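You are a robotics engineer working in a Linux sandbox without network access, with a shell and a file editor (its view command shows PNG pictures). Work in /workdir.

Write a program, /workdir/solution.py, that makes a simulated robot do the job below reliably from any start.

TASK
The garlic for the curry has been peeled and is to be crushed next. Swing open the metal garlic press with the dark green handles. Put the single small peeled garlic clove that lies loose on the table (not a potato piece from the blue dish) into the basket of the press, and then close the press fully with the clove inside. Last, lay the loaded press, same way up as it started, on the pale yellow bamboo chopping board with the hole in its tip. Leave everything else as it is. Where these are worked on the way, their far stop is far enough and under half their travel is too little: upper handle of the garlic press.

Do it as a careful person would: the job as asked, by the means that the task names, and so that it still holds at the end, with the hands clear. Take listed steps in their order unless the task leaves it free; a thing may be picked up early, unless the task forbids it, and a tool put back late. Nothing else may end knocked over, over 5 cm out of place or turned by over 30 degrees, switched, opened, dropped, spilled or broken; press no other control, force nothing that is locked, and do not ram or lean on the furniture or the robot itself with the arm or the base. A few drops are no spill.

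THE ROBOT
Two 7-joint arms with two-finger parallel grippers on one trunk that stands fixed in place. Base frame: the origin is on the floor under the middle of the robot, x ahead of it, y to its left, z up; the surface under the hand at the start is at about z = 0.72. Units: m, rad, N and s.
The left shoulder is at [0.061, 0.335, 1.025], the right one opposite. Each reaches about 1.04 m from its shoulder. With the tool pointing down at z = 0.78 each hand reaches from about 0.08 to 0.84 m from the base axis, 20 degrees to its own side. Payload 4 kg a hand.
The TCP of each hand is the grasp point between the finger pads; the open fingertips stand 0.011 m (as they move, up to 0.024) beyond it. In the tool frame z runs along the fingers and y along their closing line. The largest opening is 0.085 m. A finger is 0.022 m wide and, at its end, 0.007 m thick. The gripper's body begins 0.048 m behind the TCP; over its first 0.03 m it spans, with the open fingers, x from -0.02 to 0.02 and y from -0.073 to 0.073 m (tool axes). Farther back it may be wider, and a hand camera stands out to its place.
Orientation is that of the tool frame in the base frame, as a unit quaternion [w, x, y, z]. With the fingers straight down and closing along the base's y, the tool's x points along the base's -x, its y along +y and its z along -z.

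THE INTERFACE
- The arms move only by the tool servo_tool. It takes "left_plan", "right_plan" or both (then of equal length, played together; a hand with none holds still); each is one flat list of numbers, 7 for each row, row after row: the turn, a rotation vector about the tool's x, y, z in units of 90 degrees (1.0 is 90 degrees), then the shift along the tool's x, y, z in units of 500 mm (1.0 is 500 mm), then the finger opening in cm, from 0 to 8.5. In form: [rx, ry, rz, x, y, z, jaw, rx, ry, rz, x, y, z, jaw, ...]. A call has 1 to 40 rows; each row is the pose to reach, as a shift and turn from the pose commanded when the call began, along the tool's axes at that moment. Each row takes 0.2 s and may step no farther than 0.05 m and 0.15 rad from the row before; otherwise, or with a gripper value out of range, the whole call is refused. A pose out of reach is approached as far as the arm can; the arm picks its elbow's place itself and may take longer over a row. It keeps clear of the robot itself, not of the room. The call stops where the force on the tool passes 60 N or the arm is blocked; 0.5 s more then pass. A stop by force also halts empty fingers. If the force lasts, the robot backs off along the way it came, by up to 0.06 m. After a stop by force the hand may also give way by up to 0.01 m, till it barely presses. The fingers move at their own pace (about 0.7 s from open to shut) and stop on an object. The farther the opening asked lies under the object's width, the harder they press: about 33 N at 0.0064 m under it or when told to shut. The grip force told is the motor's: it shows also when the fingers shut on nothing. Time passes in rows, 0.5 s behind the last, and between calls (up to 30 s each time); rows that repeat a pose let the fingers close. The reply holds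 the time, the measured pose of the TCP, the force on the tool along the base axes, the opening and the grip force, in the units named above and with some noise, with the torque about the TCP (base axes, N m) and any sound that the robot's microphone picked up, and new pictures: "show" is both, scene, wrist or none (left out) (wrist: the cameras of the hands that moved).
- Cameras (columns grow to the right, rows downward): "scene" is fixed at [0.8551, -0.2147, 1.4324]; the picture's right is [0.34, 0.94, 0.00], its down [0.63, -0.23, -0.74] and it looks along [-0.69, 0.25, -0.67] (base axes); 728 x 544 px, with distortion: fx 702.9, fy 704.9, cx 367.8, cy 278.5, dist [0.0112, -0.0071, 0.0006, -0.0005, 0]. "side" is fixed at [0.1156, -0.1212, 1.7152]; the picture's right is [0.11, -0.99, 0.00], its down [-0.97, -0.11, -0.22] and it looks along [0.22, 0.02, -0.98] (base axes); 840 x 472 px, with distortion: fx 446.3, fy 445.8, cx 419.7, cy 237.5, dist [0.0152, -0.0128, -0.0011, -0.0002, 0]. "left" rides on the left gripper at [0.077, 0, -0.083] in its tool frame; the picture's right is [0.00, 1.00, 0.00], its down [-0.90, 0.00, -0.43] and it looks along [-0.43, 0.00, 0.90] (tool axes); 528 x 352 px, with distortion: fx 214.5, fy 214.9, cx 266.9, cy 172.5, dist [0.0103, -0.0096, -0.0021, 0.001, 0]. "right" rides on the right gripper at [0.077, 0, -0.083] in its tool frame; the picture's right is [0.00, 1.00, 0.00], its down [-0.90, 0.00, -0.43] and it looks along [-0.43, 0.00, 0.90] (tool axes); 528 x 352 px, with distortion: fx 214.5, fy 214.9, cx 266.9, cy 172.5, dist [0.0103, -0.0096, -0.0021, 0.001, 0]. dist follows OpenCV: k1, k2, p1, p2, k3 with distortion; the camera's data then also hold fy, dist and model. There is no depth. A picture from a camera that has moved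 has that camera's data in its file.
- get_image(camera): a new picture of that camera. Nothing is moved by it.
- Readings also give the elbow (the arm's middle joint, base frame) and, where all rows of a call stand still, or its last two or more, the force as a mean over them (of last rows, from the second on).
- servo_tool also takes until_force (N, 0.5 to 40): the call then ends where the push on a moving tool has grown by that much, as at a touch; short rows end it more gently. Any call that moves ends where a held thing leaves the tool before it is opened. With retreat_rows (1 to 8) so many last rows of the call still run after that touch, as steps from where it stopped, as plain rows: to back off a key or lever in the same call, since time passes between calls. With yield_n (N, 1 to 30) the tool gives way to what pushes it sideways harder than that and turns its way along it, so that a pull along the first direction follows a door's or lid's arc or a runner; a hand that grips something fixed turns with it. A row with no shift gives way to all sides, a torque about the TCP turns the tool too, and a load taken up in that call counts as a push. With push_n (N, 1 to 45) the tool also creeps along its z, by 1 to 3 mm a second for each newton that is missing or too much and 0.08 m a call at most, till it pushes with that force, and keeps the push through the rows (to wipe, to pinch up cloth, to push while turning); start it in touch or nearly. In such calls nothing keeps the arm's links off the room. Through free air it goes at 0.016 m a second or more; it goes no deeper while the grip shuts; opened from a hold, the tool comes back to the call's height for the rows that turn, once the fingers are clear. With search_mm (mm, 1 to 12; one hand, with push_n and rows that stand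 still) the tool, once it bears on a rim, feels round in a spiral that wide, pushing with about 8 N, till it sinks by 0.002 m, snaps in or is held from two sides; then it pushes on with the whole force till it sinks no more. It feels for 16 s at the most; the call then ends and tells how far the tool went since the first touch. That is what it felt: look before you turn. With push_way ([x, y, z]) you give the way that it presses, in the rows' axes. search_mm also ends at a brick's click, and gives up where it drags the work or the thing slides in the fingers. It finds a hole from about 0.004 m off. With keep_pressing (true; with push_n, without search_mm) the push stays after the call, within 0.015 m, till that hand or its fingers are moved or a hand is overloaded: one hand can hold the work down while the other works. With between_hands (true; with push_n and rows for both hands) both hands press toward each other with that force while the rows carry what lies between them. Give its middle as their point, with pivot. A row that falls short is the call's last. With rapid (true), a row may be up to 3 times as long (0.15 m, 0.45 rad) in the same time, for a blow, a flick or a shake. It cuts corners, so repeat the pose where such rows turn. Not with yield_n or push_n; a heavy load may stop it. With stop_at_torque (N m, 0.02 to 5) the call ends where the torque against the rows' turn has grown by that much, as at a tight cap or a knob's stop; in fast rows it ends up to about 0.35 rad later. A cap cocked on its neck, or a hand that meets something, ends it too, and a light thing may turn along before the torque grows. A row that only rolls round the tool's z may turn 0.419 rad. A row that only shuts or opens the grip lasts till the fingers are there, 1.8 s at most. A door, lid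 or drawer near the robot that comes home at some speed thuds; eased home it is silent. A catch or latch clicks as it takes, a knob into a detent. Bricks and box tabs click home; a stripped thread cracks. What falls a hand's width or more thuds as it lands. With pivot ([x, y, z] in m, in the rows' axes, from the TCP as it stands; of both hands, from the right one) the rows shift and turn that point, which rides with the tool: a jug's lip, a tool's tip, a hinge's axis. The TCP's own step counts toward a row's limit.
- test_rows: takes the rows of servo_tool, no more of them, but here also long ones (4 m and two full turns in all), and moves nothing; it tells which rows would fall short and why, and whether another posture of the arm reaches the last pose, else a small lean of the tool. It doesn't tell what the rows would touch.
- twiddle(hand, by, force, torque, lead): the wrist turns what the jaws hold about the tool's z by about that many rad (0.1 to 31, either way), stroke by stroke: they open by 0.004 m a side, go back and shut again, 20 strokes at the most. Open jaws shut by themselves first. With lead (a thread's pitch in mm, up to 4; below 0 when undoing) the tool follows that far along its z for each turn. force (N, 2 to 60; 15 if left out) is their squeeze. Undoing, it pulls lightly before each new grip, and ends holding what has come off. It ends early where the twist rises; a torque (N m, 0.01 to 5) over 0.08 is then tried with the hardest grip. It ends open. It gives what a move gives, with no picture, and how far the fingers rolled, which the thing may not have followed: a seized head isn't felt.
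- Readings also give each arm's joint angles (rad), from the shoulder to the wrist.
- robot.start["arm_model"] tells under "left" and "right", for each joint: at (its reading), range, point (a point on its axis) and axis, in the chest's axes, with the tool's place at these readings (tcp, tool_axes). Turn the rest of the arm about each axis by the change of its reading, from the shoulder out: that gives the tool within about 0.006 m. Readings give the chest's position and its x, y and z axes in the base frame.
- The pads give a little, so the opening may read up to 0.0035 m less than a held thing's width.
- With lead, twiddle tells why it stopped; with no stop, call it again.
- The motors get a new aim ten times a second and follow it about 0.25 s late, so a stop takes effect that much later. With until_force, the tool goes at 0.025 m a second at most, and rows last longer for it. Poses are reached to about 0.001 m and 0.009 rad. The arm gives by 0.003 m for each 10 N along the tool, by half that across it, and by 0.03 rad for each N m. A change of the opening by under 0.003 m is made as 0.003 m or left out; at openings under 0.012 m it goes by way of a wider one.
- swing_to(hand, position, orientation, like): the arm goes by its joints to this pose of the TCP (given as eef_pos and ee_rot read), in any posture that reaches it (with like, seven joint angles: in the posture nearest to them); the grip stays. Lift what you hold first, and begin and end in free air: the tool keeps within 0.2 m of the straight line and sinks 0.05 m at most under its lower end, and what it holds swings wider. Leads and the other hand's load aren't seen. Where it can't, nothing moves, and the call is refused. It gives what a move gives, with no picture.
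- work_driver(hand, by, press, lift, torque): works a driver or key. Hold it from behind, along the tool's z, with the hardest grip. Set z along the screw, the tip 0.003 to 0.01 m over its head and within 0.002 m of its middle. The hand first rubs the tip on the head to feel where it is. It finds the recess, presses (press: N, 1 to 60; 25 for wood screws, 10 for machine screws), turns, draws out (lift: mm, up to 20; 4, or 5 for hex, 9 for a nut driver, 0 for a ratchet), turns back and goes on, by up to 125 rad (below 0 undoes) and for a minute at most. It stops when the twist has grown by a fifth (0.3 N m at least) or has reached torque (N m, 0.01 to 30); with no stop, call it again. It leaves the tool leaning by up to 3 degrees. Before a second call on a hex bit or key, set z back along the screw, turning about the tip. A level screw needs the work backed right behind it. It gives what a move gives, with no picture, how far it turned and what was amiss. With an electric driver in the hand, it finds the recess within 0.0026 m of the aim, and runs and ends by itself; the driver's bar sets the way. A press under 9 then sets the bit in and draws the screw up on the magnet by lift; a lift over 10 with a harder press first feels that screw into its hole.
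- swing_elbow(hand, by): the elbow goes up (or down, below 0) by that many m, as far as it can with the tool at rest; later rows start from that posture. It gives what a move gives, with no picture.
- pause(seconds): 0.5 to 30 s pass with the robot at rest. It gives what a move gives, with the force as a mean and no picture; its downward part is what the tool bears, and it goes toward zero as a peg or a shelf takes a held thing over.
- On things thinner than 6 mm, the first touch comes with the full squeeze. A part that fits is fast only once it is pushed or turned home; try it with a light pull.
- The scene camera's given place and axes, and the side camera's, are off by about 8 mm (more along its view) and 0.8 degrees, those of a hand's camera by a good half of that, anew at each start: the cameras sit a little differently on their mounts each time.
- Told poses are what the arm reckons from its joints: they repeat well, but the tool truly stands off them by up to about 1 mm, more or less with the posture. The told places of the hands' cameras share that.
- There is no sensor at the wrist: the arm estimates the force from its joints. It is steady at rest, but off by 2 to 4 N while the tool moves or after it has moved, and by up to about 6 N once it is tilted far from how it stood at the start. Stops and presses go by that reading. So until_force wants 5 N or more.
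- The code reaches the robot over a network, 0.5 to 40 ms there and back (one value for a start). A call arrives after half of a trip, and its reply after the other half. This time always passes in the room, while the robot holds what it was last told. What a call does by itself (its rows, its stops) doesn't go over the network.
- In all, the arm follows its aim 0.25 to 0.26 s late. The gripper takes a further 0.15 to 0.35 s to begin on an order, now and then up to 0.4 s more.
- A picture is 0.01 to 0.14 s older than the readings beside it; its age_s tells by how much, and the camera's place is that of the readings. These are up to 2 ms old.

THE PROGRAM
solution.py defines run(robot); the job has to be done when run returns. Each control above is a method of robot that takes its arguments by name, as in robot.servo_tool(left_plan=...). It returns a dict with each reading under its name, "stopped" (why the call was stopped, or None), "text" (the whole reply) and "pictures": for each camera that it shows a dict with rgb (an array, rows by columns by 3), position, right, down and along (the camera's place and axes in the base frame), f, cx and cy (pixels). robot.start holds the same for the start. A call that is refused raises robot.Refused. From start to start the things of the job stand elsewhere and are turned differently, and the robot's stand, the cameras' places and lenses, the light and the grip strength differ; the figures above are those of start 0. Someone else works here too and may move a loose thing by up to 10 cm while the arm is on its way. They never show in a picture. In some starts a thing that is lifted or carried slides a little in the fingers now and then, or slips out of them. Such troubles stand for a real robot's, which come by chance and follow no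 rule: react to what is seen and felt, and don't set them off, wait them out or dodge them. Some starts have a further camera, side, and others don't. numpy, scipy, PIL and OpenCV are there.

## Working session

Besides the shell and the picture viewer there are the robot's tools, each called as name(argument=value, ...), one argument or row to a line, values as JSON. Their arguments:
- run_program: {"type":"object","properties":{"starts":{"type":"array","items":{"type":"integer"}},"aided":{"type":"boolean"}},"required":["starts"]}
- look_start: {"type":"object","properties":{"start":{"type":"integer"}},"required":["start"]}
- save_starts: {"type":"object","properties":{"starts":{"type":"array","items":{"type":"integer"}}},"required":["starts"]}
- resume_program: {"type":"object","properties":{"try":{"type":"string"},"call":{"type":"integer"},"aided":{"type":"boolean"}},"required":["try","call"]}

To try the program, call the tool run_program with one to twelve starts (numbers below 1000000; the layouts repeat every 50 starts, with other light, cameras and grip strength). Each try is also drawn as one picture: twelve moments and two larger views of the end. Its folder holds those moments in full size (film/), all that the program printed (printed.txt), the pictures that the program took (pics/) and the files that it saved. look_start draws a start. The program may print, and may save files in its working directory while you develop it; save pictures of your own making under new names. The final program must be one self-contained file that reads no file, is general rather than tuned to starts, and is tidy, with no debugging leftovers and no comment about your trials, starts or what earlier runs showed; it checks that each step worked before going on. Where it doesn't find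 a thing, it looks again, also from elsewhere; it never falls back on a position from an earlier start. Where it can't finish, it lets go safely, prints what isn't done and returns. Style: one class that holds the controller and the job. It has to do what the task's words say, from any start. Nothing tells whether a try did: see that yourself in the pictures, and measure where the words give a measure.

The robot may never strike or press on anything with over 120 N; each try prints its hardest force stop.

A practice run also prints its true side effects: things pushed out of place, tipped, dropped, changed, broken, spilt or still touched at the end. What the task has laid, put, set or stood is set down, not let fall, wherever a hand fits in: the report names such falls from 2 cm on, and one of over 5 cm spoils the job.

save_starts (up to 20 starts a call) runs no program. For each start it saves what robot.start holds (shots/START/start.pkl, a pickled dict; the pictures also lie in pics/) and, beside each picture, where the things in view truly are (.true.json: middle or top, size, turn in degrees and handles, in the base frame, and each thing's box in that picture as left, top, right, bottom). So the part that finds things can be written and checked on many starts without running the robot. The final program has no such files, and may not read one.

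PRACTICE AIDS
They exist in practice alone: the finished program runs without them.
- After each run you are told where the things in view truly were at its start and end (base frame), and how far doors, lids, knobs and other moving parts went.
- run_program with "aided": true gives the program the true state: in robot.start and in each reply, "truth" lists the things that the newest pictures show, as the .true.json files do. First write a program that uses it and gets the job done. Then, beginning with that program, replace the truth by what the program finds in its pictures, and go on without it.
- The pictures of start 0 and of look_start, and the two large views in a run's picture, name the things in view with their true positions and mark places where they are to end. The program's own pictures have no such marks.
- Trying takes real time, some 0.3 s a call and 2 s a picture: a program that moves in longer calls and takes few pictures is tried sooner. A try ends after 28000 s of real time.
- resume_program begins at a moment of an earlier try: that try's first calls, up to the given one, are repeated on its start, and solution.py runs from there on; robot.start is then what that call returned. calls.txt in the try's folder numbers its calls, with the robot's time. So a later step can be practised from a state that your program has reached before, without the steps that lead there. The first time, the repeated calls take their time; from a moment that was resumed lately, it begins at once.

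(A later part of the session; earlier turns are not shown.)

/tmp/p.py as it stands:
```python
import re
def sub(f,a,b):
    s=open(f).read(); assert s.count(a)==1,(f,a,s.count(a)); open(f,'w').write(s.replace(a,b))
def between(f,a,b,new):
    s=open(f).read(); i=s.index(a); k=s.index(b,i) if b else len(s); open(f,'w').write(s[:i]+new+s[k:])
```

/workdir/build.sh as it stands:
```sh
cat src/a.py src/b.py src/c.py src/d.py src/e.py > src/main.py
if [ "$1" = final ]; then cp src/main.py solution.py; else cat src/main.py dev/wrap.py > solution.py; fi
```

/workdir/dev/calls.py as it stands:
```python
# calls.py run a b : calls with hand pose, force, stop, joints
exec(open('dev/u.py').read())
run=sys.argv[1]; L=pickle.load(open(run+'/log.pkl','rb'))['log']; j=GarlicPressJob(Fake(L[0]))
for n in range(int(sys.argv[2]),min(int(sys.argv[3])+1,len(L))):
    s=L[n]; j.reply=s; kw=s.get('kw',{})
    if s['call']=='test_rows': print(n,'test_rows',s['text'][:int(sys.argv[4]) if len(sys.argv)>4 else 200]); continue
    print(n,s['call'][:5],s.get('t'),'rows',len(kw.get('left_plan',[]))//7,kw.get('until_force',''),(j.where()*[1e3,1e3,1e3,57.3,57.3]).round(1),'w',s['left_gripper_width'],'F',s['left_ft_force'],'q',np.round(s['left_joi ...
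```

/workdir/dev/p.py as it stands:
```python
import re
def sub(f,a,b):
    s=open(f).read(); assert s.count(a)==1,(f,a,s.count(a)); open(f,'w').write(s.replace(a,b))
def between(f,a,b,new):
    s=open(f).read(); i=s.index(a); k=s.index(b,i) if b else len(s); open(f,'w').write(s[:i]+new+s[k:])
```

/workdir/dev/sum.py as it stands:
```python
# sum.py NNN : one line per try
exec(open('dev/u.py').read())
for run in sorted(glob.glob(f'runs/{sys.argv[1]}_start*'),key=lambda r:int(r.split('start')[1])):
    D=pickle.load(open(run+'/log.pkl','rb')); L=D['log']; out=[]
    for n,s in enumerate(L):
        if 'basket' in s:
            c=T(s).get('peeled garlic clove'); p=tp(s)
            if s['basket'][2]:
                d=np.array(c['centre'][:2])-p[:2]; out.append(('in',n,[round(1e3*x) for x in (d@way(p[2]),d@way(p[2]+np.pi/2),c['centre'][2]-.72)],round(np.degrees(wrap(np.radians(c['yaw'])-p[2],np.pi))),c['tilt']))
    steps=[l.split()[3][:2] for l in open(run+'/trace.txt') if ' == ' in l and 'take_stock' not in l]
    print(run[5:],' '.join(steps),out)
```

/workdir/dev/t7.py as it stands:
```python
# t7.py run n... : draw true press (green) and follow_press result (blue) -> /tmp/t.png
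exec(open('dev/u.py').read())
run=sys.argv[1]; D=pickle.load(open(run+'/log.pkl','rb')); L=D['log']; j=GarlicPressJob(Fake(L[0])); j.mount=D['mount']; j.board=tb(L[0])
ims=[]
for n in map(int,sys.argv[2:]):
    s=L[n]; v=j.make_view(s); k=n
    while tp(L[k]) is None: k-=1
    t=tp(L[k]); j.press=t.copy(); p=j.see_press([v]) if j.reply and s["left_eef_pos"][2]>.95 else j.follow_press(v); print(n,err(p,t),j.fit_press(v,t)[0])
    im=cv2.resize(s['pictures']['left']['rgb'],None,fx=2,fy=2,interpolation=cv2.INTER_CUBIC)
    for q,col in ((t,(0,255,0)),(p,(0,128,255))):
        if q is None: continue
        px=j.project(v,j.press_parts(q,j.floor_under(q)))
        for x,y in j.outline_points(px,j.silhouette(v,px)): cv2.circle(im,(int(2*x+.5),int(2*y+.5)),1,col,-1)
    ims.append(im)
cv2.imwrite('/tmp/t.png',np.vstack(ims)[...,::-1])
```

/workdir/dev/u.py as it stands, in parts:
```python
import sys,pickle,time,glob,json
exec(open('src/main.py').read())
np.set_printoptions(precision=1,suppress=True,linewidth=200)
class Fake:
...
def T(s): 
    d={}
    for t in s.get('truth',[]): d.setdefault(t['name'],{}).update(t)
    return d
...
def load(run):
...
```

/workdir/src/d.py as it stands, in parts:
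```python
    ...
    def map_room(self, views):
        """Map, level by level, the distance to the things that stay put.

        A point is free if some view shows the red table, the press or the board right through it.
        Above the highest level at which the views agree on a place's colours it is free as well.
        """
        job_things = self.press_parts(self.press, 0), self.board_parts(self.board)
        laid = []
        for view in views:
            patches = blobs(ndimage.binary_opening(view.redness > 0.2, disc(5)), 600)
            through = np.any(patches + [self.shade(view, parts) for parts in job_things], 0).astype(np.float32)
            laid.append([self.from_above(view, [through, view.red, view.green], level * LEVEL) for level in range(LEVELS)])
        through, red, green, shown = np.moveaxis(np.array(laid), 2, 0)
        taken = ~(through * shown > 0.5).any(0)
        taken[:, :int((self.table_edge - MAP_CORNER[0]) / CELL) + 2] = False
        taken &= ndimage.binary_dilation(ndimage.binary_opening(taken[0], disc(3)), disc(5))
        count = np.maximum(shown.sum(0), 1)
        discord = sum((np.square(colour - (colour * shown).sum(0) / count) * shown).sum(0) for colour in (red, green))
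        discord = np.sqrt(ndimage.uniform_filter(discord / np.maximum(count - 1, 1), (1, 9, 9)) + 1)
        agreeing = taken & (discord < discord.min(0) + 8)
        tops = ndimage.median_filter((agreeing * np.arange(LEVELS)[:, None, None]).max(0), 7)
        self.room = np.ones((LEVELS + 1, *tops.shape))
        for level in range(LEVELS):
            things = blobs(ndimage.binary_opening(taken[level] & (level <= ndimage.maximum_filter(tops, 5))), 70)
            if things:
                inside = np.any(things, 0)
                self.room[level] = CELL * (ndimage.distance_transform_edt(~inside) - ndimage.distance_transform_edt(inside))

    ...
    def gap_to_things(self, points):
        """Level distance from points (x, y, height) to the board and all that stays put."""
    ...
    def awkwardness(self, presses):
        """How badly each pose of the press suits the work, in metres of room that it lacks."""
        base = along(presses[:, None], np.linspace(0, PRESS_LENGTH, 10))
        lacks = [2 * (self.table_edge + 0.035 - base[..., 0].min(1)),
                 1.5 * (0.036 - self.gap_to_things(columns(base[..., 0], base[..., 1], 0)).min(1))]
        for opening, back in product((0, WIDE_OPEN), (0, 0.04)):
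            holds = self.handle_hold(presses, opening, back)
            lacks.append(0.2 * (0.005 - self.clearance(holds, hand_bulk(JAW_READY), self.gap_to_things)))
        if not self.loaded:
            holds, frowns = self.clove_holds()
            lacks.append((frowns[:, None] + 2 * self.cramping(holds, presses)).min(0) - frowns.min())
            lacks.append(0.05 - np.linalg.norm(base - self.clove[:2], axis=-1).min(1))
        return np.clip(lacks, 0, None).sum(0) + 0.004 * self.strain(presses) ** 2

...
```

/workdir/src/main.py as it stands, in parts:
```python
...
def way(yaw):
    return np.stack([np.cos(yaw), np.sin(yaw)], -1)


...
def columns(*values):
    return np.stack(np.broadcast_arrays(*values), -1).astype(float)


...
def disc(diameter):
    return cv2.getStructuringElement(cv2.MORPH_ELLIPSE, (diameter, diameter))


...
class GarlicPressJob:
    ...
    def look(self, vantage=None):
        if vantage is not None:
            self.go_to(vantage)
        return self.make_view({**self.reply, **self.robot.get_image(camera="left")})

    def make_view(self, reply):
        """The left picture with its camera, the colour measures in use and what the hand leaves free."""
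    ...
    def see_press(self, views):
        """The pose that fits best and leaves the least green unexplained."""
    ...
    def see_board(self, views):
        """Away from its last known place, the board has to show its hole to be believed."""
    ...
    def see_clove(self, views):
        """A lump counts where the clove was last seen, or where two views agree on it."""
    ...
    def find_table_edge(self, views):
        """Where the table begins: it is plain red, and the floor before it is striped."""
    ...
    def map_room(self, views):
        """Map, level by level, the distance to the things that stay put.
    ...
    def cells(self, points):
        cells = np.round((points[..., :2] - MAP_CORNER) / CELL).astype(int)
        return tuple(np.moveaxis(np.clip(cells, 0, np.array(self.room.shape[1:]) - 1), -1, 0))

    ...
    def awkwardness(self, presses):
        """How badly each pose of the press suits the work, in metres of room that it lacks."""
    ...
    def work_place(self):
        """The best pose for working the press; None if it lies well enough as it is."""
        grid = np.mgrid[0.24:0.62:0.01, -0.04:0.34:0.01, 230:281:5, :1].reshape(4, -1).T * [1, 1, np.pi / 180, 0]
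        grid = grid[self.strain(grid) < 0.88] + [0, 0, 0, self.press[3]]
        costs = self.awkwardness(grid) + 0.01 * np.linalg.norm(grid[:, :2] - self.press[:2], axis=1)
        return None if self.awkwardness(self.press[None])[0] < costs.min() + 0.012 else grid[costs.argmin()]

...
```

```bash
cd /workdir; python3 dev/sum.py 034; python3 dev/rep.py runs/034_start14 | cut -c1-110 | head -62 | grep -v "press_sag\|swing_handle\|grasp\|carry\|set_down"; python3 - <<'E'
exec(open('/workdir/dev/u.py').read().replace("src/main.py","/workdir/src/main.py"))
L=pickle.load(open('/workdir/runs/034_start14/log.pkl','rb'))['log']; last=None
for n,s in enumerate(L):
    if s['call']=='get_image':
        o=T(s).get('peeled onion')
        if o and o['centre']!=last: print(n,s['where'],o['centre']); last=o['centre']
E
```

```text
034_start3 su op op lo cl cr la le [('in', 88, [31, 3, 11], -4, 7)]
034_start4 su op op lo cl cr la le [('in', 80, [29, 1, 11], -2, 7)]
034_start5 su op op lo cl cr la le [('in', 85, [25, -3, 11], -3, 7)]
034_start6 su op op lo cl cr la le [('in', 82, [29, 1, 11], 0, 7)]
034_start7 su op op lo cl cr la le [('in', 91, [28, -6, 11], -16, 140)]
034_start9 su op op le lo lo cl cr la le [('in', 113, [30, -3, 11], -9, 7)]
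034_start10 su op op lo cl cr la le la le [('in', 81, [26, -6, 11], -10, 7)]
034_start13 su op op lo cl cr la le [('in', 84, [31, -4, 11], 1, 7)]
034_start14 su op op le op op lo cl cr la le [('in', 109, [28, 3, 11], -3, 7)]
034_start36 su op op lo cl cr la le la le [('in', 90, [31, 5, 11], 0, 7)]
mount [-3.8 -2.9  0.1 -5.4 -0.4  3.1]
0 0.0 == survey
  13 see_board [525. 187. 116.] [-2.1 -5.2  0.4]
  13 see_press [280.  82. 285.   0.] [-1.2  3.3 -1.5  0. ]
  13 see_clove [414. -39.  71.] [0.7 1.  3.4]
13 24.9 == take_stock
  16 see_press [279.  82. 286.   0.] [-1.1  2.2 -0.9  0. ]
16 32.0 == open_press
  16 work_place [390. 160. 260.   0.]
  19 follow_press [274.  78. 288.   0.] [ 0.8 -2.9  1.1  0. ]
  21 follow_press [278.  79. 286.   0.] [ 1.3  0.6 -0.3  0. ]
  24 follow_press [278.  79. 286.   0.] [ 1.5  0.5 -0.3  0. ]
34 56.2 == take_stock
  38 see_press [ 393.  161. -101.    0.] [-0.6  1.6 -0.9  0. ]
38 63.6 == open_press
  38 work_place None
  41 follow_press [336. 125. 259.   0.] [-1.5  1.3 -0.7  0. ]
41 72.0 == let_go
44 76.3 == take_stock
  47 see_press [336. 125. 259.   0.] [-1.6  2.  -0.6  0. ]
47 83.0 == open_press
  47 work_place [390. 160. 260.   0.]
  50 follow_press [333. 123. 260.   0.] [ 0.8 -0.8  0.6  0. ]
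  52 follow_press [334. 123. 260.   0.] [1.2 0.4 0.1 0. ]
  55 follow_press [335. 123. 259.   0.] [ 1.2  0.9 -0.2  0. ]
63 105.2 == take_stock
  67 see_press [ 391.  164. -100.    0.] [-2.5  0.8 -0.1  0. ]
67 112.9 == open_press
  67 work_place None
  70 follow_press [389. 163. 261.   0.] [-1.2 -1.1  0.3  0. ]
  73 follow_press [390. 164. 260.   0.] [-1.6  0.   0.1  0. ]
77 136.5 == take_stock
  81 see_press [392. 165. 261. 125.] [-0.3  1.4 -0.5  0. ]
  84 follow_press [391. 164. 261. 125.] [ 0.6  0.2 -0.1  0. ]
  84 basket_is_filled False w 0.0345 F [-0.6, 0.5, 0.3] h [385. 120. 110.  81.  -0.] 
84 151.3 == load_clove
  84 work_place None
  88 see_clove [414. -42.  68.] [-1.7  0.  -0. ]
  90 see_clove [414. -43.  67.] [-3.1  0.2 -1.5]
  98 follow_press [393. 164. 261. 125.] [ 0.9  2.1 -0.8  0. ]
102 174.8 == take_stock
  106 see_press [392. 165. 261. 125.] [-0.2  1.5 -0.5  0. ]
  109 follow_press [391. 164. 262. 125.] [ 0.4  0.5 -0.   0. ]
  109 basket_is_filled True w 0.0345 F [0.0, 0.9, 1.8] h [385. 121. 110.  81.   0.] 
109 189.9 == close_press
  109 work_place None
4 survey [0.36, 0.206, 0.749]
125 take_stock [0.359, 0.208, 0.749]
```

```bash
cd /workdir; python3 dev/rep.py runs/034_start9 | cut -c1-110 | grep -B7 -A6 "let_go" | head -22; echo; python3 dev/rep.py runs/034_start36 | cut -c1-110 | grep -B7 -A6 "let_go" | head -18; echo;  python3 dev/rep.py runs/034_start10 | cut -c1-110 | grep -B5 -A6 "let_go" | head -14
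```

```text
  43 follow_press [ 449.  103. -110.    0.] [-0.2 -1.1  0.2  0. ]
  46 follow_press [ 450.  103. -110.    0.] [-1.2 -0.3 -0.1  0. ]
  47 grasp None w 0.0229 F [-1.3, -0.7, -1.5] h [398. -40.  44. 251.  50.] 
  48 swing_handle False w 0.0229 F [0.3, 1.6, -2.5] h [481. 192. 150. 250. -73.] 
50 85.7 == take_stock
  54 see_press [ 448.  104. -111.  125.] [ 1.   1.6 -0.5  0. ]
  57 follow_press [452.  98. -96. 125.] [ 0.5 -0.8  0.4  0. ]
57 100.4 == let_go
60 104.0 == take_stock
  63 see_press [454.  98. 263. 125.] [-0.6  0.4 -0.3  0. ]
63 110.5 == load_clove
  63 work_place [450. 100. 250. 125.]
  66 follow_press [453.  96. 264. 125.] [ 1.6 -0.   0.2  0. ]
  68 follow_press [453.  97. 264. 125.] [1.4 0.4 0.2 0. ]
--
  162 press_sag -0.8 [[0.569, 0.145, 0.779], 0] h [577. 129.  68. 116.  -0.]
  162 carry None w 0.0232 F [-1.8, -1.8, -1.9] h [577. 129.  68. 116.  -0.] 
  163 see_board [573. 138. 122.] [-1.4 -4.1  6.1]
  165 set_down None w 0.0344 F [-2.0, 0.3, -1.6] h [577. 129.  37. 116.   0.] 
166 274.9 == take_stock
  170 see_press [533. 222. 295.   0.] [ 0.6 -0.8 -0.7  0. ]
  170 see_board [573. 139. 118.] [-0.1 -4.4  1.7]

  111 follow_press [420. 114. 255.  16.] [ 0.7 -0.6  0.1  0.8]
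115 213.8 == take_stock
  119 see_press [413. 115. 258.   0.] [ 0.1 -8.6  2.9  0. ]
119 220.7 == lay_on_board
  122 see_board [524. 188. 116.] [-0.8 -3.7  0.1]
  125 follow_press [421. 111. 255.   0.] [ 1.7  0.7 -0.3  0. ]
  127 follow_press [467. 101. 258.   0.] [ 1.1  0.3 -0.5  0. ]
127 230.2 == let_go
130 234.0 == take_stock
  133 see_press [459. 104. 261.   0.] [-0.4 -8.6  2.9  0. ]
133 239.5 == lay_on_board
  136 see_board [524. 188. 116.] [-0.6 -3.7  0.1]
  139 follow_press [470. 100. 257.   0.] [ 1.4  3.9 -1.6  0. ]
  141 follow_press [466. 101. 258.   0.] [ 1.4 -0.6 -0.   0. ]
--
  155 press_sag -0.1 [[0.52, 0.196, 0.779], 1] h [527. 180.  68. 116.  -0.]
  155 carry None w 0.0228 F [0.4, 0.7, -0.4] h [527. 180.  68. 116.  -0.] 
  156 see_board [523. 187. 123.] [-1.1 -3.   7.3]

  113 see_board [474. 138. 116.] [-0.9 -5.   0. ]
  116 follow_press [411.  26. 244.   0.] [ 1.   3.4 -0.8  0. ]
  118 follow_press [408.  27. 245.   0.] [1.1 0.7 0.  0. ]
  121 follow_press [408.  26. 245.   0.] [1.4 0.6 0.  0. ]
  122 grasp None w 0.0229 F [-1.6, -1.1, 1.8] h [365. -66.  28.  66.  -0.] 
123 212.8 == let_go
126 217.2 == take_stock
  129 see_press [412.  27. 244.   0.] [ 0.2  2.1 -0.8  0. ]
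129 222.9 == lay_on_board
  132 see_board [474. 138. 116.] [-0.9 -5.1  0.1]
  135 follow_press [412.  25. 244.   0.] [ 1.5  3.  -0.8  0. ]
  137 follow_press [410.  26. 245.   0.] [ 1.8  1.2 -0.1  0. ]
--
  154 see_board [474. 138. 121.] [-1.3 -4.6  4.9]
```

```bash
cd /workdir; python3 dev/calls.py runs/034_start9 53 57 | cut -c1-140; python3 dev/calls.py runs/034_start14 109 125 | cut -c1-140;  python3 - <<'E'
exec(open('/workdir/dev/u.py').read().replace("src/main.py","/workdir/src/main.py"))
L=pickle.load(open('/workdir/runs/034_start14/log.pkl','rb'))['log']
print([(n,T(s)['peeled onion']['centre'][1]) for n,s in enumerate(L) if 'peeled onion' in T(s) and 60<n<130], T(L[4])['peeled onion'])
E
python3 dev/t7.py runs/034_start14 116
```

```text
53 servo 93.4 rows 2  [463.2  50.5 250.2 160.2  -0.3] w 0.0344 F [-2.1, -0.8, -0.6] q   
54 get_i None rows 0  [463.2  50.5 250.2 160.2  -0.3] w 0.0344 F [-2.1, -0.8, -0.6] q   ('P', array([ 447.,  105., -111.,  125.]))
55 swing 98.7 rows 0  [432.   61.6 250.2  68.9  -0.1] w 0.0344 F [0.6, -0.4, -1.5] q   
56 servo 100.4 rows 6  [430.9  60.8 109.8  68.9   0.1] w 0.0344 F [1.5, -0.3, 0.6] q   
57 get_i None rows 0  [430.9  60.8 109.8  68.9   0.1] w 0.0344 F [1.5, -0.3, 0.6] q   ('P', array([453.,  98., -96., 125.]))
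109 get_i None rows 0  [384.6 120.9 109.6  80.8   0. ] w 0.0345 F [0.0, 0.9, 1.8] q   ('P', array([391., 165., -99., 125.]))
110 servo 191.8 rows 6  [384.8 121.1 250.5  80.8  -0. ] w 0.0345 F [0.1, 1.1, 2.0] q   
111 swing 200.3 rows 0  [411.9 298.5 250.3 261.3  -0.2] w 0.0345 F [-0.2, 0.3, 1.2] q   
112 servo 203.2 rows 12  [411.8 299.6 157.8 261.6 -75. ] w 0.0345 F [2.1, 1.2, 1.8] q   
113 get_i None rows 0  [411.8 299.6 157.8 261.6 -75. ] w 0.0345 F [2.1, 1.2, 1.8] q   ('P', array([391., 165., -99., 125.]))
114 servo 204.2 rows 2  [410.7 298.7 157.7 261.  -75.1] w 0.0345 F [3.4, 3.3, 1.5] q   
115 servo 206.6 rows 6 10.0 [405.  261.5 148.  261.  -75.1] w 0.0345 F [2.9, 2.5, 1.1] q   
116 get_i None rows 0  [405.  261.5 148.  261.  -75.1] w 0.0345 F [2.9, 2.5, 1.1] q   ('P', array([391., 165., -99., 125.]))
117 servo 207.8 rows 1  [405.1 261.2 148.  261.1 -75. ] w 0.0228 F [2.5, 2.1, 2.0] q   
118 servo 213.3 rows 25  [373.6  65.7 143.5 260.5   6.5] w 0.0228 F [0.7, 0.3, 0.5] q   
119 servo 216.7 rows 14 10.0 [368.1  30.5  99.1 260.9  27.6] w 0.0228 F [-0.2, -0.6, -1.7] q   
120 servo 217.8 rows 1  [368.2  30.4  99.2 260.9  27.6] w 0.034 F [-0.1, -0.3, 1.0] q   
121 servo 219.2 rows 4  [364.7  10.  139.4 260.9  27.6] w 0.0345 F [-0.1, 1.6, 0.6] q   
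122 servo 220.7 rows 5  [364.7   9.9 249.8 260.6   0.2] w 0.0345 F [1.6, 1.1, 0.0] q   
123 swing 226.6 rows 0  [412.2 115.3 249.8 170.7   0.1] w 0.034 F [0.7, 0.9, 0.7] q   
124 servo 227.6 rows 2  [413.2 116.2 249.6 170.8   0.1] w 0.0345 F [1.1, 2.0, 0.2] q   
125 get_i None rows 0  [413.2 116.2 249.6 170.8   0.1] w 0.0345 F [1.1, 2.0, 0.2] q   ('P', array([390., 165., -99.,  18.]))
[(61, 0.206), (62, 0.206), (63, 0.206), (64, 0.206), (65, 0.206), (66, 0.206), (67, 0.206), (68, 0.206), (69, 0.206), (70, 0.206), (71, 0.206), (72, 0.206), (73, 0.206), (74, 0.206), (75, 0.206), (76, 0.206), (77, 0.206), (78, 0.206), (79, 0.206), (80, 0.206), (81, 0.206), (82, 0.206), (83, 0.206), (84, 0.206), (85, 0.206), (96, 0.206), (97, 0.206), (98, 0.206), (99, 0.206), (100, 0.206), (101, 0.206), (102, 0.206), (103, 0.206), (104, 0.206), (105, 0.206), (106, 0.206), (107, 0.206), (108, 0.206), (109, 0.206), (110, 0.206), (111, 0.206), (112, 0.206), (113, 0.206), (114, 0.206), (115, 0.206), (116, 0.206), (117, 0.206), (118, 0.208), (119, 0.208), (120, 0.208), (121, 0.208), (122, 0.208), (123, 0.208), (124, 0.208), (125, 0.208), (126, 0.208), (127, 0.208), (128, 0.208), (129, 0.208)] {'name': 'peeled onion', 'centre': [0.36, 0.206, 0.749], 'size': [0.075, 0.071, 0.057], 'yaw': 130.0, 'tilt': 0, 'foot_top_z': [0.72, 0.777]}
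116 [-0.  -0.8 -0.8  0. ] 0.5158607
```

```bash
cd /workdir; cat > /tmp/q5.py <<'E'
exec(open('dev/u.py').read())
for run in sys.argv[1:]:
    D=pickle.load(open(run+'/log.pkl','rb')); L=D['log']; j=GarlicPressJob(Fake(L[0])); j.mount=D['mount']
    V=[j.make_view(s) for s in L[:14] if s['call'] in('start','get_image')]
    j.board=j.see_board(V); j.press=j.see_press(V); j.find_table_edge(V); j.map_room(V); j.clove=j.see_clove(V)
    o=[T(s)['peeled onion'] for s in L if 'peeled onion' in T(s)][0]['centre']
    ring=np.array(o[:2])+0.055*way(np.radians([-90,-45,0]))
    w=j.work_place()
    print(run[5:],[ (0.055-j.room[k][j.cells(ring)]).round(3).__mul__(1e3).astype(int).tolist() for k in range(0,6)],(w*[1e3,1e3,57.3,0]).round()[:3], 'awk %.3f'%j.awkwardness(w[None])[0],'onion gap %.0f'%(1e3*np.linalg.norm(w[:2]-o[:2])-37))
E
python3 /tmp/q5.py runs/034_start{14,3,4,5,6,7,9,10,13}
```

```text
034_start14 [[19, 21, 28], [25, 27, 31], [25, 27, 34], [25, 27, 34], [25, 27, 34], [22, 27, 22]] [390. 160. 260.] awk 0.001 onion gap 18
034_start3 [[19, 23, 29], [25, 29, 34], [25, 29, 34], [25, 29, 34], [25, 29, 34], [25, 27, 19]] [460. 150. 255.] awk 0.001 onion gap 80
034_start4 [[19, 23, 28], [25, 30, 31], [25, 30, 34], [25, 30, 34], [25, 30, 34], [25, 30, 28]] [440.  90. 250.] awk 0.001 onion gap 104
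034_start5 [[13, 16, 27], [19, 23, 31], [19, 23, 33], [19, 23, 33], [19, 23, 33], [19, 21, 22]] [420. 110. 255.] awk 0.001 onion gap 121
034_start6 [[19, 19, 25], [25, 25, 28], [25, 25, 31], [25, 25, 31], [25, 25, 31], [25, 25, 22]] [440.  90. 250.] awk 0.001 onion gap 104
034_start7 [[19, 21, 25], [25, 27, 31], [25, 27, 31], [25, 27, 31], [25, 27, 31], [25, 27, 25]] [420. 110. 255.] awk 0.001 onion gap 76
034_start9 [[25, 25, 28], [31, 32, 31], [31, 32, 34], [31, 32, 34], [31, 32, 31], [25, 25, 16]] [450. 100. 250.] awk 0.001 onion gap 33
034_start10 [[22, 21, 25], [28, 27, 31], [28, 27, 31], [28, 27, 31], [28, 27, 28], [19, 23, 22]] [410.  30. 245.] awk 0.003 onion gap 124
034_start13 [[19, 19, 25], [25, 25, 31], [25, 25, 31], [25, 25, 31], [25, 25, 31], [25, 25, 25]] [420.  70. 250.] awk 0.002 onion gap 138
```

```bash
cd /workdir; cat > /tmp/e5.py <<'E'
exec(open('dev/p.py').read())
sub('src/d.py','ndimage.binary_opening(taken[0], disc(3)), disc(5))','ndimage.binary_opening(taken[0], disc(3)), disc(11))')
sub('src/d.py','''        lacks = [2 * (self.table_edge + 0.035 - base[..., 0].min(1)),
                 1.5 * (0.036 - self.gap_to_things(columns(base[..., 0], base[..., 1], 0)).min(1))]
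''','''        gaps = self.gap_to_things(columns(base[..., :1], base[..., 1:], [0, 0.02, 0.03])).min((1, 2))
        lacks = [2 * (self.table_edge + 0.035 - base[..., 0].min(1)), 1.5 * (0.036 - gaps)]
''')
E
python3 /tmp/e5.py; bash build.sh; python3 /tmp/q5.py runs/034_start{14,3,4,5,6,7,9,10,13,36} runs/033_start{8,12,15,16,17,23,1} runs/031_start{0,2,11}
```

```text
034_start14 [[19, 21, 28], [25, 30, 31], [34, 36, 37], [33, 36, 37], [28, 34, 34], [22, 27, 22]] [400. 130. 255.] awk 0.001 onion gap 49
034_start3 [[19, 23, 29], [28, 32, 34], [34, 38, 37], [34, 38, 37], [34, 36, 34], [31, 32, 19]] [460. 160. 255.] awk 0.001 onion gap 71
034_start4 [[19, 23, 28], [25, 30, 31], [34, 38, 37], [34, 38, 40], [28, 38, 34], [25, 34, 28]] [440.  90. 250.] awk 0.001 onion gap 104
034_start5 [[13, 16, 27], [24, 27, 31], [28, 32, 37], [28, 32, 37], [28, 32, 34], [28, 27, 22]] [420. 160. 260.] awk 0.001 onion gap 76
034_start6 [[19, 19, 25], [28, 30, 28], [34, 34, 34], [34, 34, 37], [31, 32, 34], [25, 25, 22]] [440.  90. 250.] awk 0.001 onion gap 104
034_start7 [[19, 21, 25], [28, 27, 31], [34, 36, 34], [31, 36, 37], [31, 36, 34], [28, 34, 25]] [420. 110. 255.] awk 0.001 onion gap 76
034_start9 [[25, 25, 28], [31, 32, 31], [37, 38, 34], [40, 38, 37], [34, 36, 31], [25, 25, 16]] [450.  90. 250.] awk 0.001 onion gap 41
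034_start10 [[22, 21, 25], [31, 30, 34], [34, 36, 40], [34, 36, 40], [28, 30, 28], [19, 23, 22]] [380.  50. 250.] awk 0.010 onion gap 90
034_start13 [[19, 19, 25], [28, 30, 31], [34, 34, 37], [34, 34, 37], [28, 34, 33], [25, 30, 25]] [420.  70. 250.] awk 0.002 onion gap 138
034_start36 [[16, 20, 25], [22, 30, 31], [31, 36, 37], [31, 36, 37], [31, 34, 31], [22, 25, 22]] [420. 110. 255.] awk 0.001 onion gap 76
033_start8 [[16, 16, 25], [25, 27, 31], [31, 32, 37], [31, 32, 40], [31, 32, 31], [28, 30, 25]] [370. 170. 260.] awk 0.001 onion gap 68
033_start12 [[22, 23, 28], [30, 30, 31], [34, 36, 37], [34, 38, 37], [33, 36, 34], [25, 27, 22]] [460. 140. 255.] awk 0.001 onion gap 89
033_start15 [[19, 21, 28], [28, 30, 31], [34, 36, 37], [28, 36, 37], [25, 32, 34], [22, 25, 22]] [400. 140. 255.] awk 0.001 onion gap 40
033_start16 [[22, 19, 25], [28, 30, 34], [34, 34, 37], [34, 34, 40], [34, 34, 37], [34, 34, 28]] [410. 130. 245.] awk 0.002 onion gap 124
033_start17 [[22, 21, 25], [31, 30, 31], [34, 34, 34], [34, 36, 37], [36, 36, 34], [37, 33, 21]] [420. 150. 260.] awk 0.001 onion gap 85
033_start23 [[19, 21, 28], [28, 30, 31], [34, 36, 37], [34, 36, 40], [34, 36, 34], [31, 36, 22]] [420. 110. 255.] awk 0.001 onion gap 76
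033_start1 [[16, 17, 27], [28, 25, 31], [31, 32, 37], [31, 32, 37], [28, 32, 34], [25, 27, 22]] [420. 160. 260.] awk 0.001 onion gap 76
031_start0 [[19, 19, 25], [28, 27, 31], [34, 34, 37], [34, 34, 37], [28, 34, 28], [25, 30, 22]] [370. 110. 255.] awk 0.002 onion gap 76
031_start2 [[22, 21, 25], [28, 27, 31], [34, 36, 34], [34, 36, 37], [28, 30, 34], [22, 23, 22]] [410.  70. 250.] awk 0.002 onion gap 62
031_start11 [[19, 25, 31], [28, 32, 34], [34, 38, 37], [34, 38, 37], [33, 38, 34], [31, 36, 25]] [440. 120. 255.] awk 0.001 onion gap 54
```

```bash
cd /workdir && cat build.sh && wc -l src/*.py && cat src/a.py src/b.py
```

```text
cat src/a.py src/b.py src/c.py src/d.py src/e.py > src/main.py
if [ "$1" = final ]; then cp src/main.py solution.py; else cat src/main.py dev/wrap.py > solution.py; fi
   185 src/a.py
    99 src/b.py
   389 src/c.py
   181 src/d.py
   235 src/e.py
  1089 src/main.py
  2178 total
"""Open a garlic press, load it with a clove, close it and lay it on the chopping board.

The left arm does all the work and sees with its own hand camera. The press is first laid where
the arm can follow the whole swing of the upper handle with a firm grip. After each step the
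program looks at the result and picks the next step from what it sees.

Heights are counted from the table top. A hand pose is (x, y, height, yaw, lean), a press pose is
(x, y, heading, opening) at its hinge, and the clove and the board each have (x, y, heading).
"""
from collections import Counter
from functools import partial
from itertools import product
from types import SimpleNamespace

import cv2
import numpy as np
from scipy import ndimage
from scipy.spatial.transform import Rotation

# The robot. The hand camera's mount is in the tool frame; its axes are right, down and along.
TABLE = 0.72
LEFT_SHOULDER = np.array([0.061, 0.335])
RIGHT_PARKED = np.array([0.33, -0.52, 0.40, 0.0, 0.0])
TWIST_LIMIT = 2.8
MOUNT = np.array([0.0768, 0.0, -0.0827])
MOUNT_AXES = np.array([[0.0, -0.9026, -0.4305], [1.0, 0.0, 0.0], [0.0, -0.4305, 0.9026]])
JAW_READY, JAW_PRESS, JAW_CLOVE = 0.034, 0.012, 0.0085
TRAVEL_HEIGHT = 0.25
CARRY_LIFT = 0.04
TOUCH_FORCE = 10.0
SURVEY = np.array([[0.33, 0.16, 0.28, 0.0, 0.0], [0.33, -0.09, 0.28, 0.0, 0.0],
                   [0.47, -0.07, 0.28, 3.1, 0.0], [0.47, 0.19, 0.28, 3.1, 0.0]])
SEARCH = np.array([[0.36, 0.26, 0.26, 1.6, 0.0], [0.52, 0.22, 0.26, 1.6, 0.0], [0.50, -0.02, 0.26, 1.6, 0.0],
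                   [0.33, -0.18, 0.26, 1.6, 0.0], [0.30, 0.04, 0.22, 0.3, 0.0], [0.46, -0.12, 0.26, 0.0, 0.0],
                   [0.38, 0.02, 0.26, 3.9, 0.0]])

# The press. Its parts are (on the upper handle, from, to, half width, bottom, top, chamfer).
PARTS = [(True, 0.0875, 0.177, 0.011, 0.026, 0.038, 0.002),
         (False, 0.0875, 0.177, 0.011, 0.001, 0.013, 0.002),
         (True, -0.0055, 0.0875, 0.0085, 0.027, 0.034, 0.001),
         (False, 0.049, 0.0875, 0.0085, 0.004, 0.010, 0.001),
         (False, 0.006, 0.049, 0.016, 0.002, 0.026, 0.0005)]
HINGE_HEIGHT = 0.030
PRESS_LENGTH = 0.178
SLEEVE_LENGTH = 0.09
BASKET = 0.028
RIM_HEIGHT = 0.026
SHUT, AJAR, WIDE_OPEN = np.radians([5, 22, 125])
CARRY_GRIP = 0.102
HANDLE_GRIP = 0.14
HANDLE_PUSH = 0.15
HANDLE_LEAN = np.radians(50)

# The board is a round body that runs out into a tip; its radii go round from the tip.
BOARD_RADII = 0.001 * np.array([108, 104, 95, 89, 86, 84, 84, 84, 85, 85, 86, 87, 88, 88, 88, 87, 87, 86,
                                85, 85, 85, 85, 85, 85, 85, 85, 86, 86, 86, 86, 87, 88, 90, 92, 97, 105])
BOARD_HEIGHT = 0.010
BOARD_HOLE = 0.0905

# The part of the table that is mapped, and the heights at which free room is mapped.
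MAP_CORNER = np.array([0.10, -0.45])
MAP_SIZE = np.array([0.72, 0.96])
CELL = 0.003
LEVEL = 0.01
LEVELS = 12

# The least matches at which a thing counts as seen.
PRESS_MATCH = 0.36
BOARD_MATCH = 0.35
CLOVE_MATCH = 0.2

ATTEMPTS = 8


def way(yaw):
    return np.stack([np.cos(yaw), np.sin(yaw)], -1)


def wrap(angle, period=2 * np.pi):
    return (angle + period / 2) % period - period / 2


def columns(*values):
    return np.stack(np.broadcast_arrays(*values), -1).astype(float)


def along(thing, distance):
    """The place at that distance from a thing's origin, along its heading."""
    return thing[..., :2] + np.asarray(distance)[..., None] * way(thing[..., 2])


def has_moved(before, now, length, tolerance=0.008):
    ends = np.array([0, length])
    return np.linalg.norm(along(before, ends) - along(now, ends), axis=1).max() > tolerance


def at_height(place, height):
    return columns(place[..., 0], place[..., 1], TABLE + height)


def easy_yaw(place):
    """The hand's yaw that puts the arm's last joint in the middle of its range."""
    return np.pi + np.arctan2(place[..., 1] - LEFT_SHOULDER[1], place[..., 0] - LEFT_SHOULDER[0])


def hand_pose(place, height, yaw, lean=0.0):
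    return columns(place[..., 0], place[..., 1], height, easy_yaw(place) + wrap(yaw - easy_yaw(place)), lean)


def viewpoint(place, yaw):
    return hand_pose(np.clip(place[:2], [0.27, -0.22], [0.58, 0.34]), TRAVEL_HEIGHT, yaw)


def raised(pose, height):
    return np.r_[pose[:2], height, pose[3:]]


def upright_above(pose):
    return np.r_[pose[:2], max(pose[2], TRAVEL_HEIGHT), pose[3], 0]


def twist(pose):
    return abs(pose[..., 3] - easy_yaw(pose))


def tool_axes(pose):
    """Fingers down, leant about their closing line; the camera is on the side away from the yaw."""
    return Rotation.from_euler("ZY", pose[..., 3:]).as_matrix() @ np.diag([-1.0, 1.0, -1.0])


def finger_reach(opening):
    """How far the fingertips stand beyond the TCP; they run on links, so it varies."""
    def link(width):
        return np.sqrt(0.05715 ** 2 - (width / 2 - 0.0053) ** 2)
    return 0.011 + link(opening) - link(0.085)


def hand_bulk(opening):
    """The underside of the hand as discs (x, y, z, radius) in the tool frame."""
    side = [(0.005, opening / 2 + 0.001, 0.024, 0.008), (-0.005, opening / 2 + 0.001, 0.024, 0.008),
            (0.0, opening / 2 + 0.016, -0.015, 0.014), (0.0, 0.048, -0.048, 0.02)]
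    middle = [(0.0, 0.0, -0.048, 0.037), (0.08, 0.0, -0.075, 0.022), (0.045, 0.0, -0.075, 0.025),
              (-0.035, 0.0, -0.075, 0.022), (0.03, 0.0, -0.13, 0.055), (0.0, 0.0, -0.13, 0.055)]
    return np.vstack([side, np.array(side) * [1, -1, 1, 1], middle])


def sample(image, pixels):
    return ndimage.map_coordinates(image, [pixels[..., 1], pixels[..., 0]], order=1, mode="nearest")


def disc(diameter):
    return cv2.getStructuringElement(cv2.MORPH_ELLIPSE, (diameter, diameter))


def cover(mask, pixels, value):
    hull = cv2.convexHull(np.round(np.clip(pixels, -4000, 4000)).astype(np.int32))
    cv2.fillConvexPoly(mask, hull, value)


def blobs(mask, smallest):
    labels, _ = ndimage.label(mask)
    return [labels == label for label in np.flatnonzero(np.bincount(labels.ravel()) >= smallest) if label]


def extent(blob, corner, cell):
    """Middle, heading, length and width of a blob in a picture that is laid onto the table."""
    places = corner + np.argwhere(blob) * cell
    axes = np.linalg.eigh(np.cov(places.T))[1][:, ::-1]
    low, high = (places @ axes).min(0), (places @ axes).max(0)
    return axes @ (low + high) / 2, np.arctan2(axes[1, 0], axes[0, 0]), *(high - low + cell)


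class GarlicPressJob:
    def __init__(self, robot):
        self.robot = robot
        self.reply = robot.start
        self.jaw = 0.085
        self.resting_height = None
        self.mount = np.zeros(6)
        self.room = self.table_edge = None
        self.press = self.clove = self.board = None
        self.empty_basket = None
        self.settled = self.clove_taken = self.loaded = self.crushed = False
        self.crushing_force = 32.0

    # ------------------------------------------------------------------ moving

    def measured(self):
        w, x, y, z = self.reply["left_ee_rot"]
        return np.array(self.reply["left_eef_pos"]), Rotation.from_quat([x, y, z, w]).as_matrix()

    def where(self):
        place, axes = self.measured()
        yaw = np.arctan2(-axes[0, 1], axes[1, 1])
        return hand_pose(place, place[2] - TABLE, yaw, np.arctan2(-axes[:2, 2] @ way(yaw), -axes[2, 2]))

    @staticmethod
    def path(poses, step):
        between = []
        for start, end in zip(poses, poses[1:]):
            change = end - start
            count = max(np.linalg.norm(change[:3]) / step, np.linalg.norm(change[3:]) / 0.13, 1)
            between.extend(np.linspace(start, end, int(np.ceil(count)) + 1)[1:])
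        return np.array(between)

    def rows(self, poses):
        place, axes = self.measured()
        turns = Rotation.from_matrix(axes.T @ tool_axes(poses)).as_rotvec() / (np.pi / 2)
        shifts = (at_height(poses, poses[:, 2]) - place) @ axes / 0.5
        return np.c_[turns, shifts, np.full(len(poses), 100 * self.jaw)].ravel().tolist()

    def move(self, *goals, step=0.03, touch=None):
        """Move through the poses. With touch (N), tell whether a touch ended the move early."""
        poses = self.path([self.where(), *goals], step)
        for start in range(0, len(poses), 39):
            part = poses[start:start + 39]
            feeling = {"until_force": touch} if touch else {}
            self.reply = self.robot.servo_tool(left_plan=self.rows(np.vstack([part, part[-1]])), **feeling)
            if self.reply["stopped"] and touch:
                return True
            if self.reply["stopped"]:
                raise RuntimeError(f"the arm stopped ({self.reply['stopped']})")
            if np.linalg.norm(self.where()[:3] - part[-1, :3]) > 0.015:
                raise RuntimeError("the arm fell short of its aim")
        return False

    def swing(self, side, pose, posture):
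        x, y, z, w = Rotation.from_matrix(tool_axes(pose)).as_quat().tolist()
        self.reply = self.robot.swing_to(hand=side, position=at_height(pose, pose[2]).tolist(),
                                         orientation=[w, x, y, z], like=[float(angle) for angle in posture])

    def rise(self):
        here = self.where()
        if here[2] < TRAVEL_HEIGHT - 0.01:
            self.move(upright_above(here))

    def go_to(self, goal):
        """Lead the empty hand to the goal; unless that is close by, over everything and elbow up."""
        here = self.where()
        if np.linalg.norm(goal[:2] - here[:2]) > 0.02 or abs(goal[3:] - here[3:]).max() > 0.25:
            self.rise()
            middle = easy_yaw(goal)
            self.swing("left", upright_above(goal), [np.pi - middle, 0.4, 0, 1.6, 0, 1.1, middle - goal[3]])
        self.move(goal)

    def grip(self, opening):
        self.jaw = opening
        self.reply = self.robot.servo_tool(left_plan=[0.0] * 6 + [100 * opening])

    def holds(self):
        return self.reply["left_gripper_width"] > self.jaw + 0.002

    def reach_round(self, hold, name):
        """Bring the open fingers round a thing; they may find the board under it."""
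        if self.move(hold, step=0.008, touch=TOUCH_FORCE):
            here = self.where()
            if abs(here[2] - hold[2] - BOARD_HEIGHT / 2) > 0.006 or hold[4] != 0:
                raise RuntimeError(f"the fingers met something on their way to {name}")
            self.move(raised(here, here[2] + 0.002))

    def grasp(self, name, opening, widest):
        self.grip(opening)
        if not self.holds() or self.reply["left_gripper_width"] > widest:
            raise RuntimeError(f"the fingers did not close on {name}")

    def set_down(self, hold, opening):
        self.move(hold, step=0.004, touch=TOUCH_FORCE)
        self.grip(opening)
        self.resting_height = None

    def back_off(self, distance):
        here = self.where()
        self.move(here - distance * np.r_[tool_axes(here)[:, 2], 0, 0], step=0.015)

    def let_go(self):
        """Put down what is carried, open the fingers and lift the hand clear."""
        if self.resting_height is not None and self.holds():
            self.move(raised(self.where(), self.resting_height), step=0.004, touch=TOUCH_FORCE)
        self.resting_height = None
        self.grip(np.clip(self.reply["left_gripper_width"] + 0.008 * self.holds(), JAW_READY, 0.085).item())
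        if self.where()[2] < TRAVEL_HEIGHT - 0.01:
            self.back_off(0.04)
            self.rise()
```

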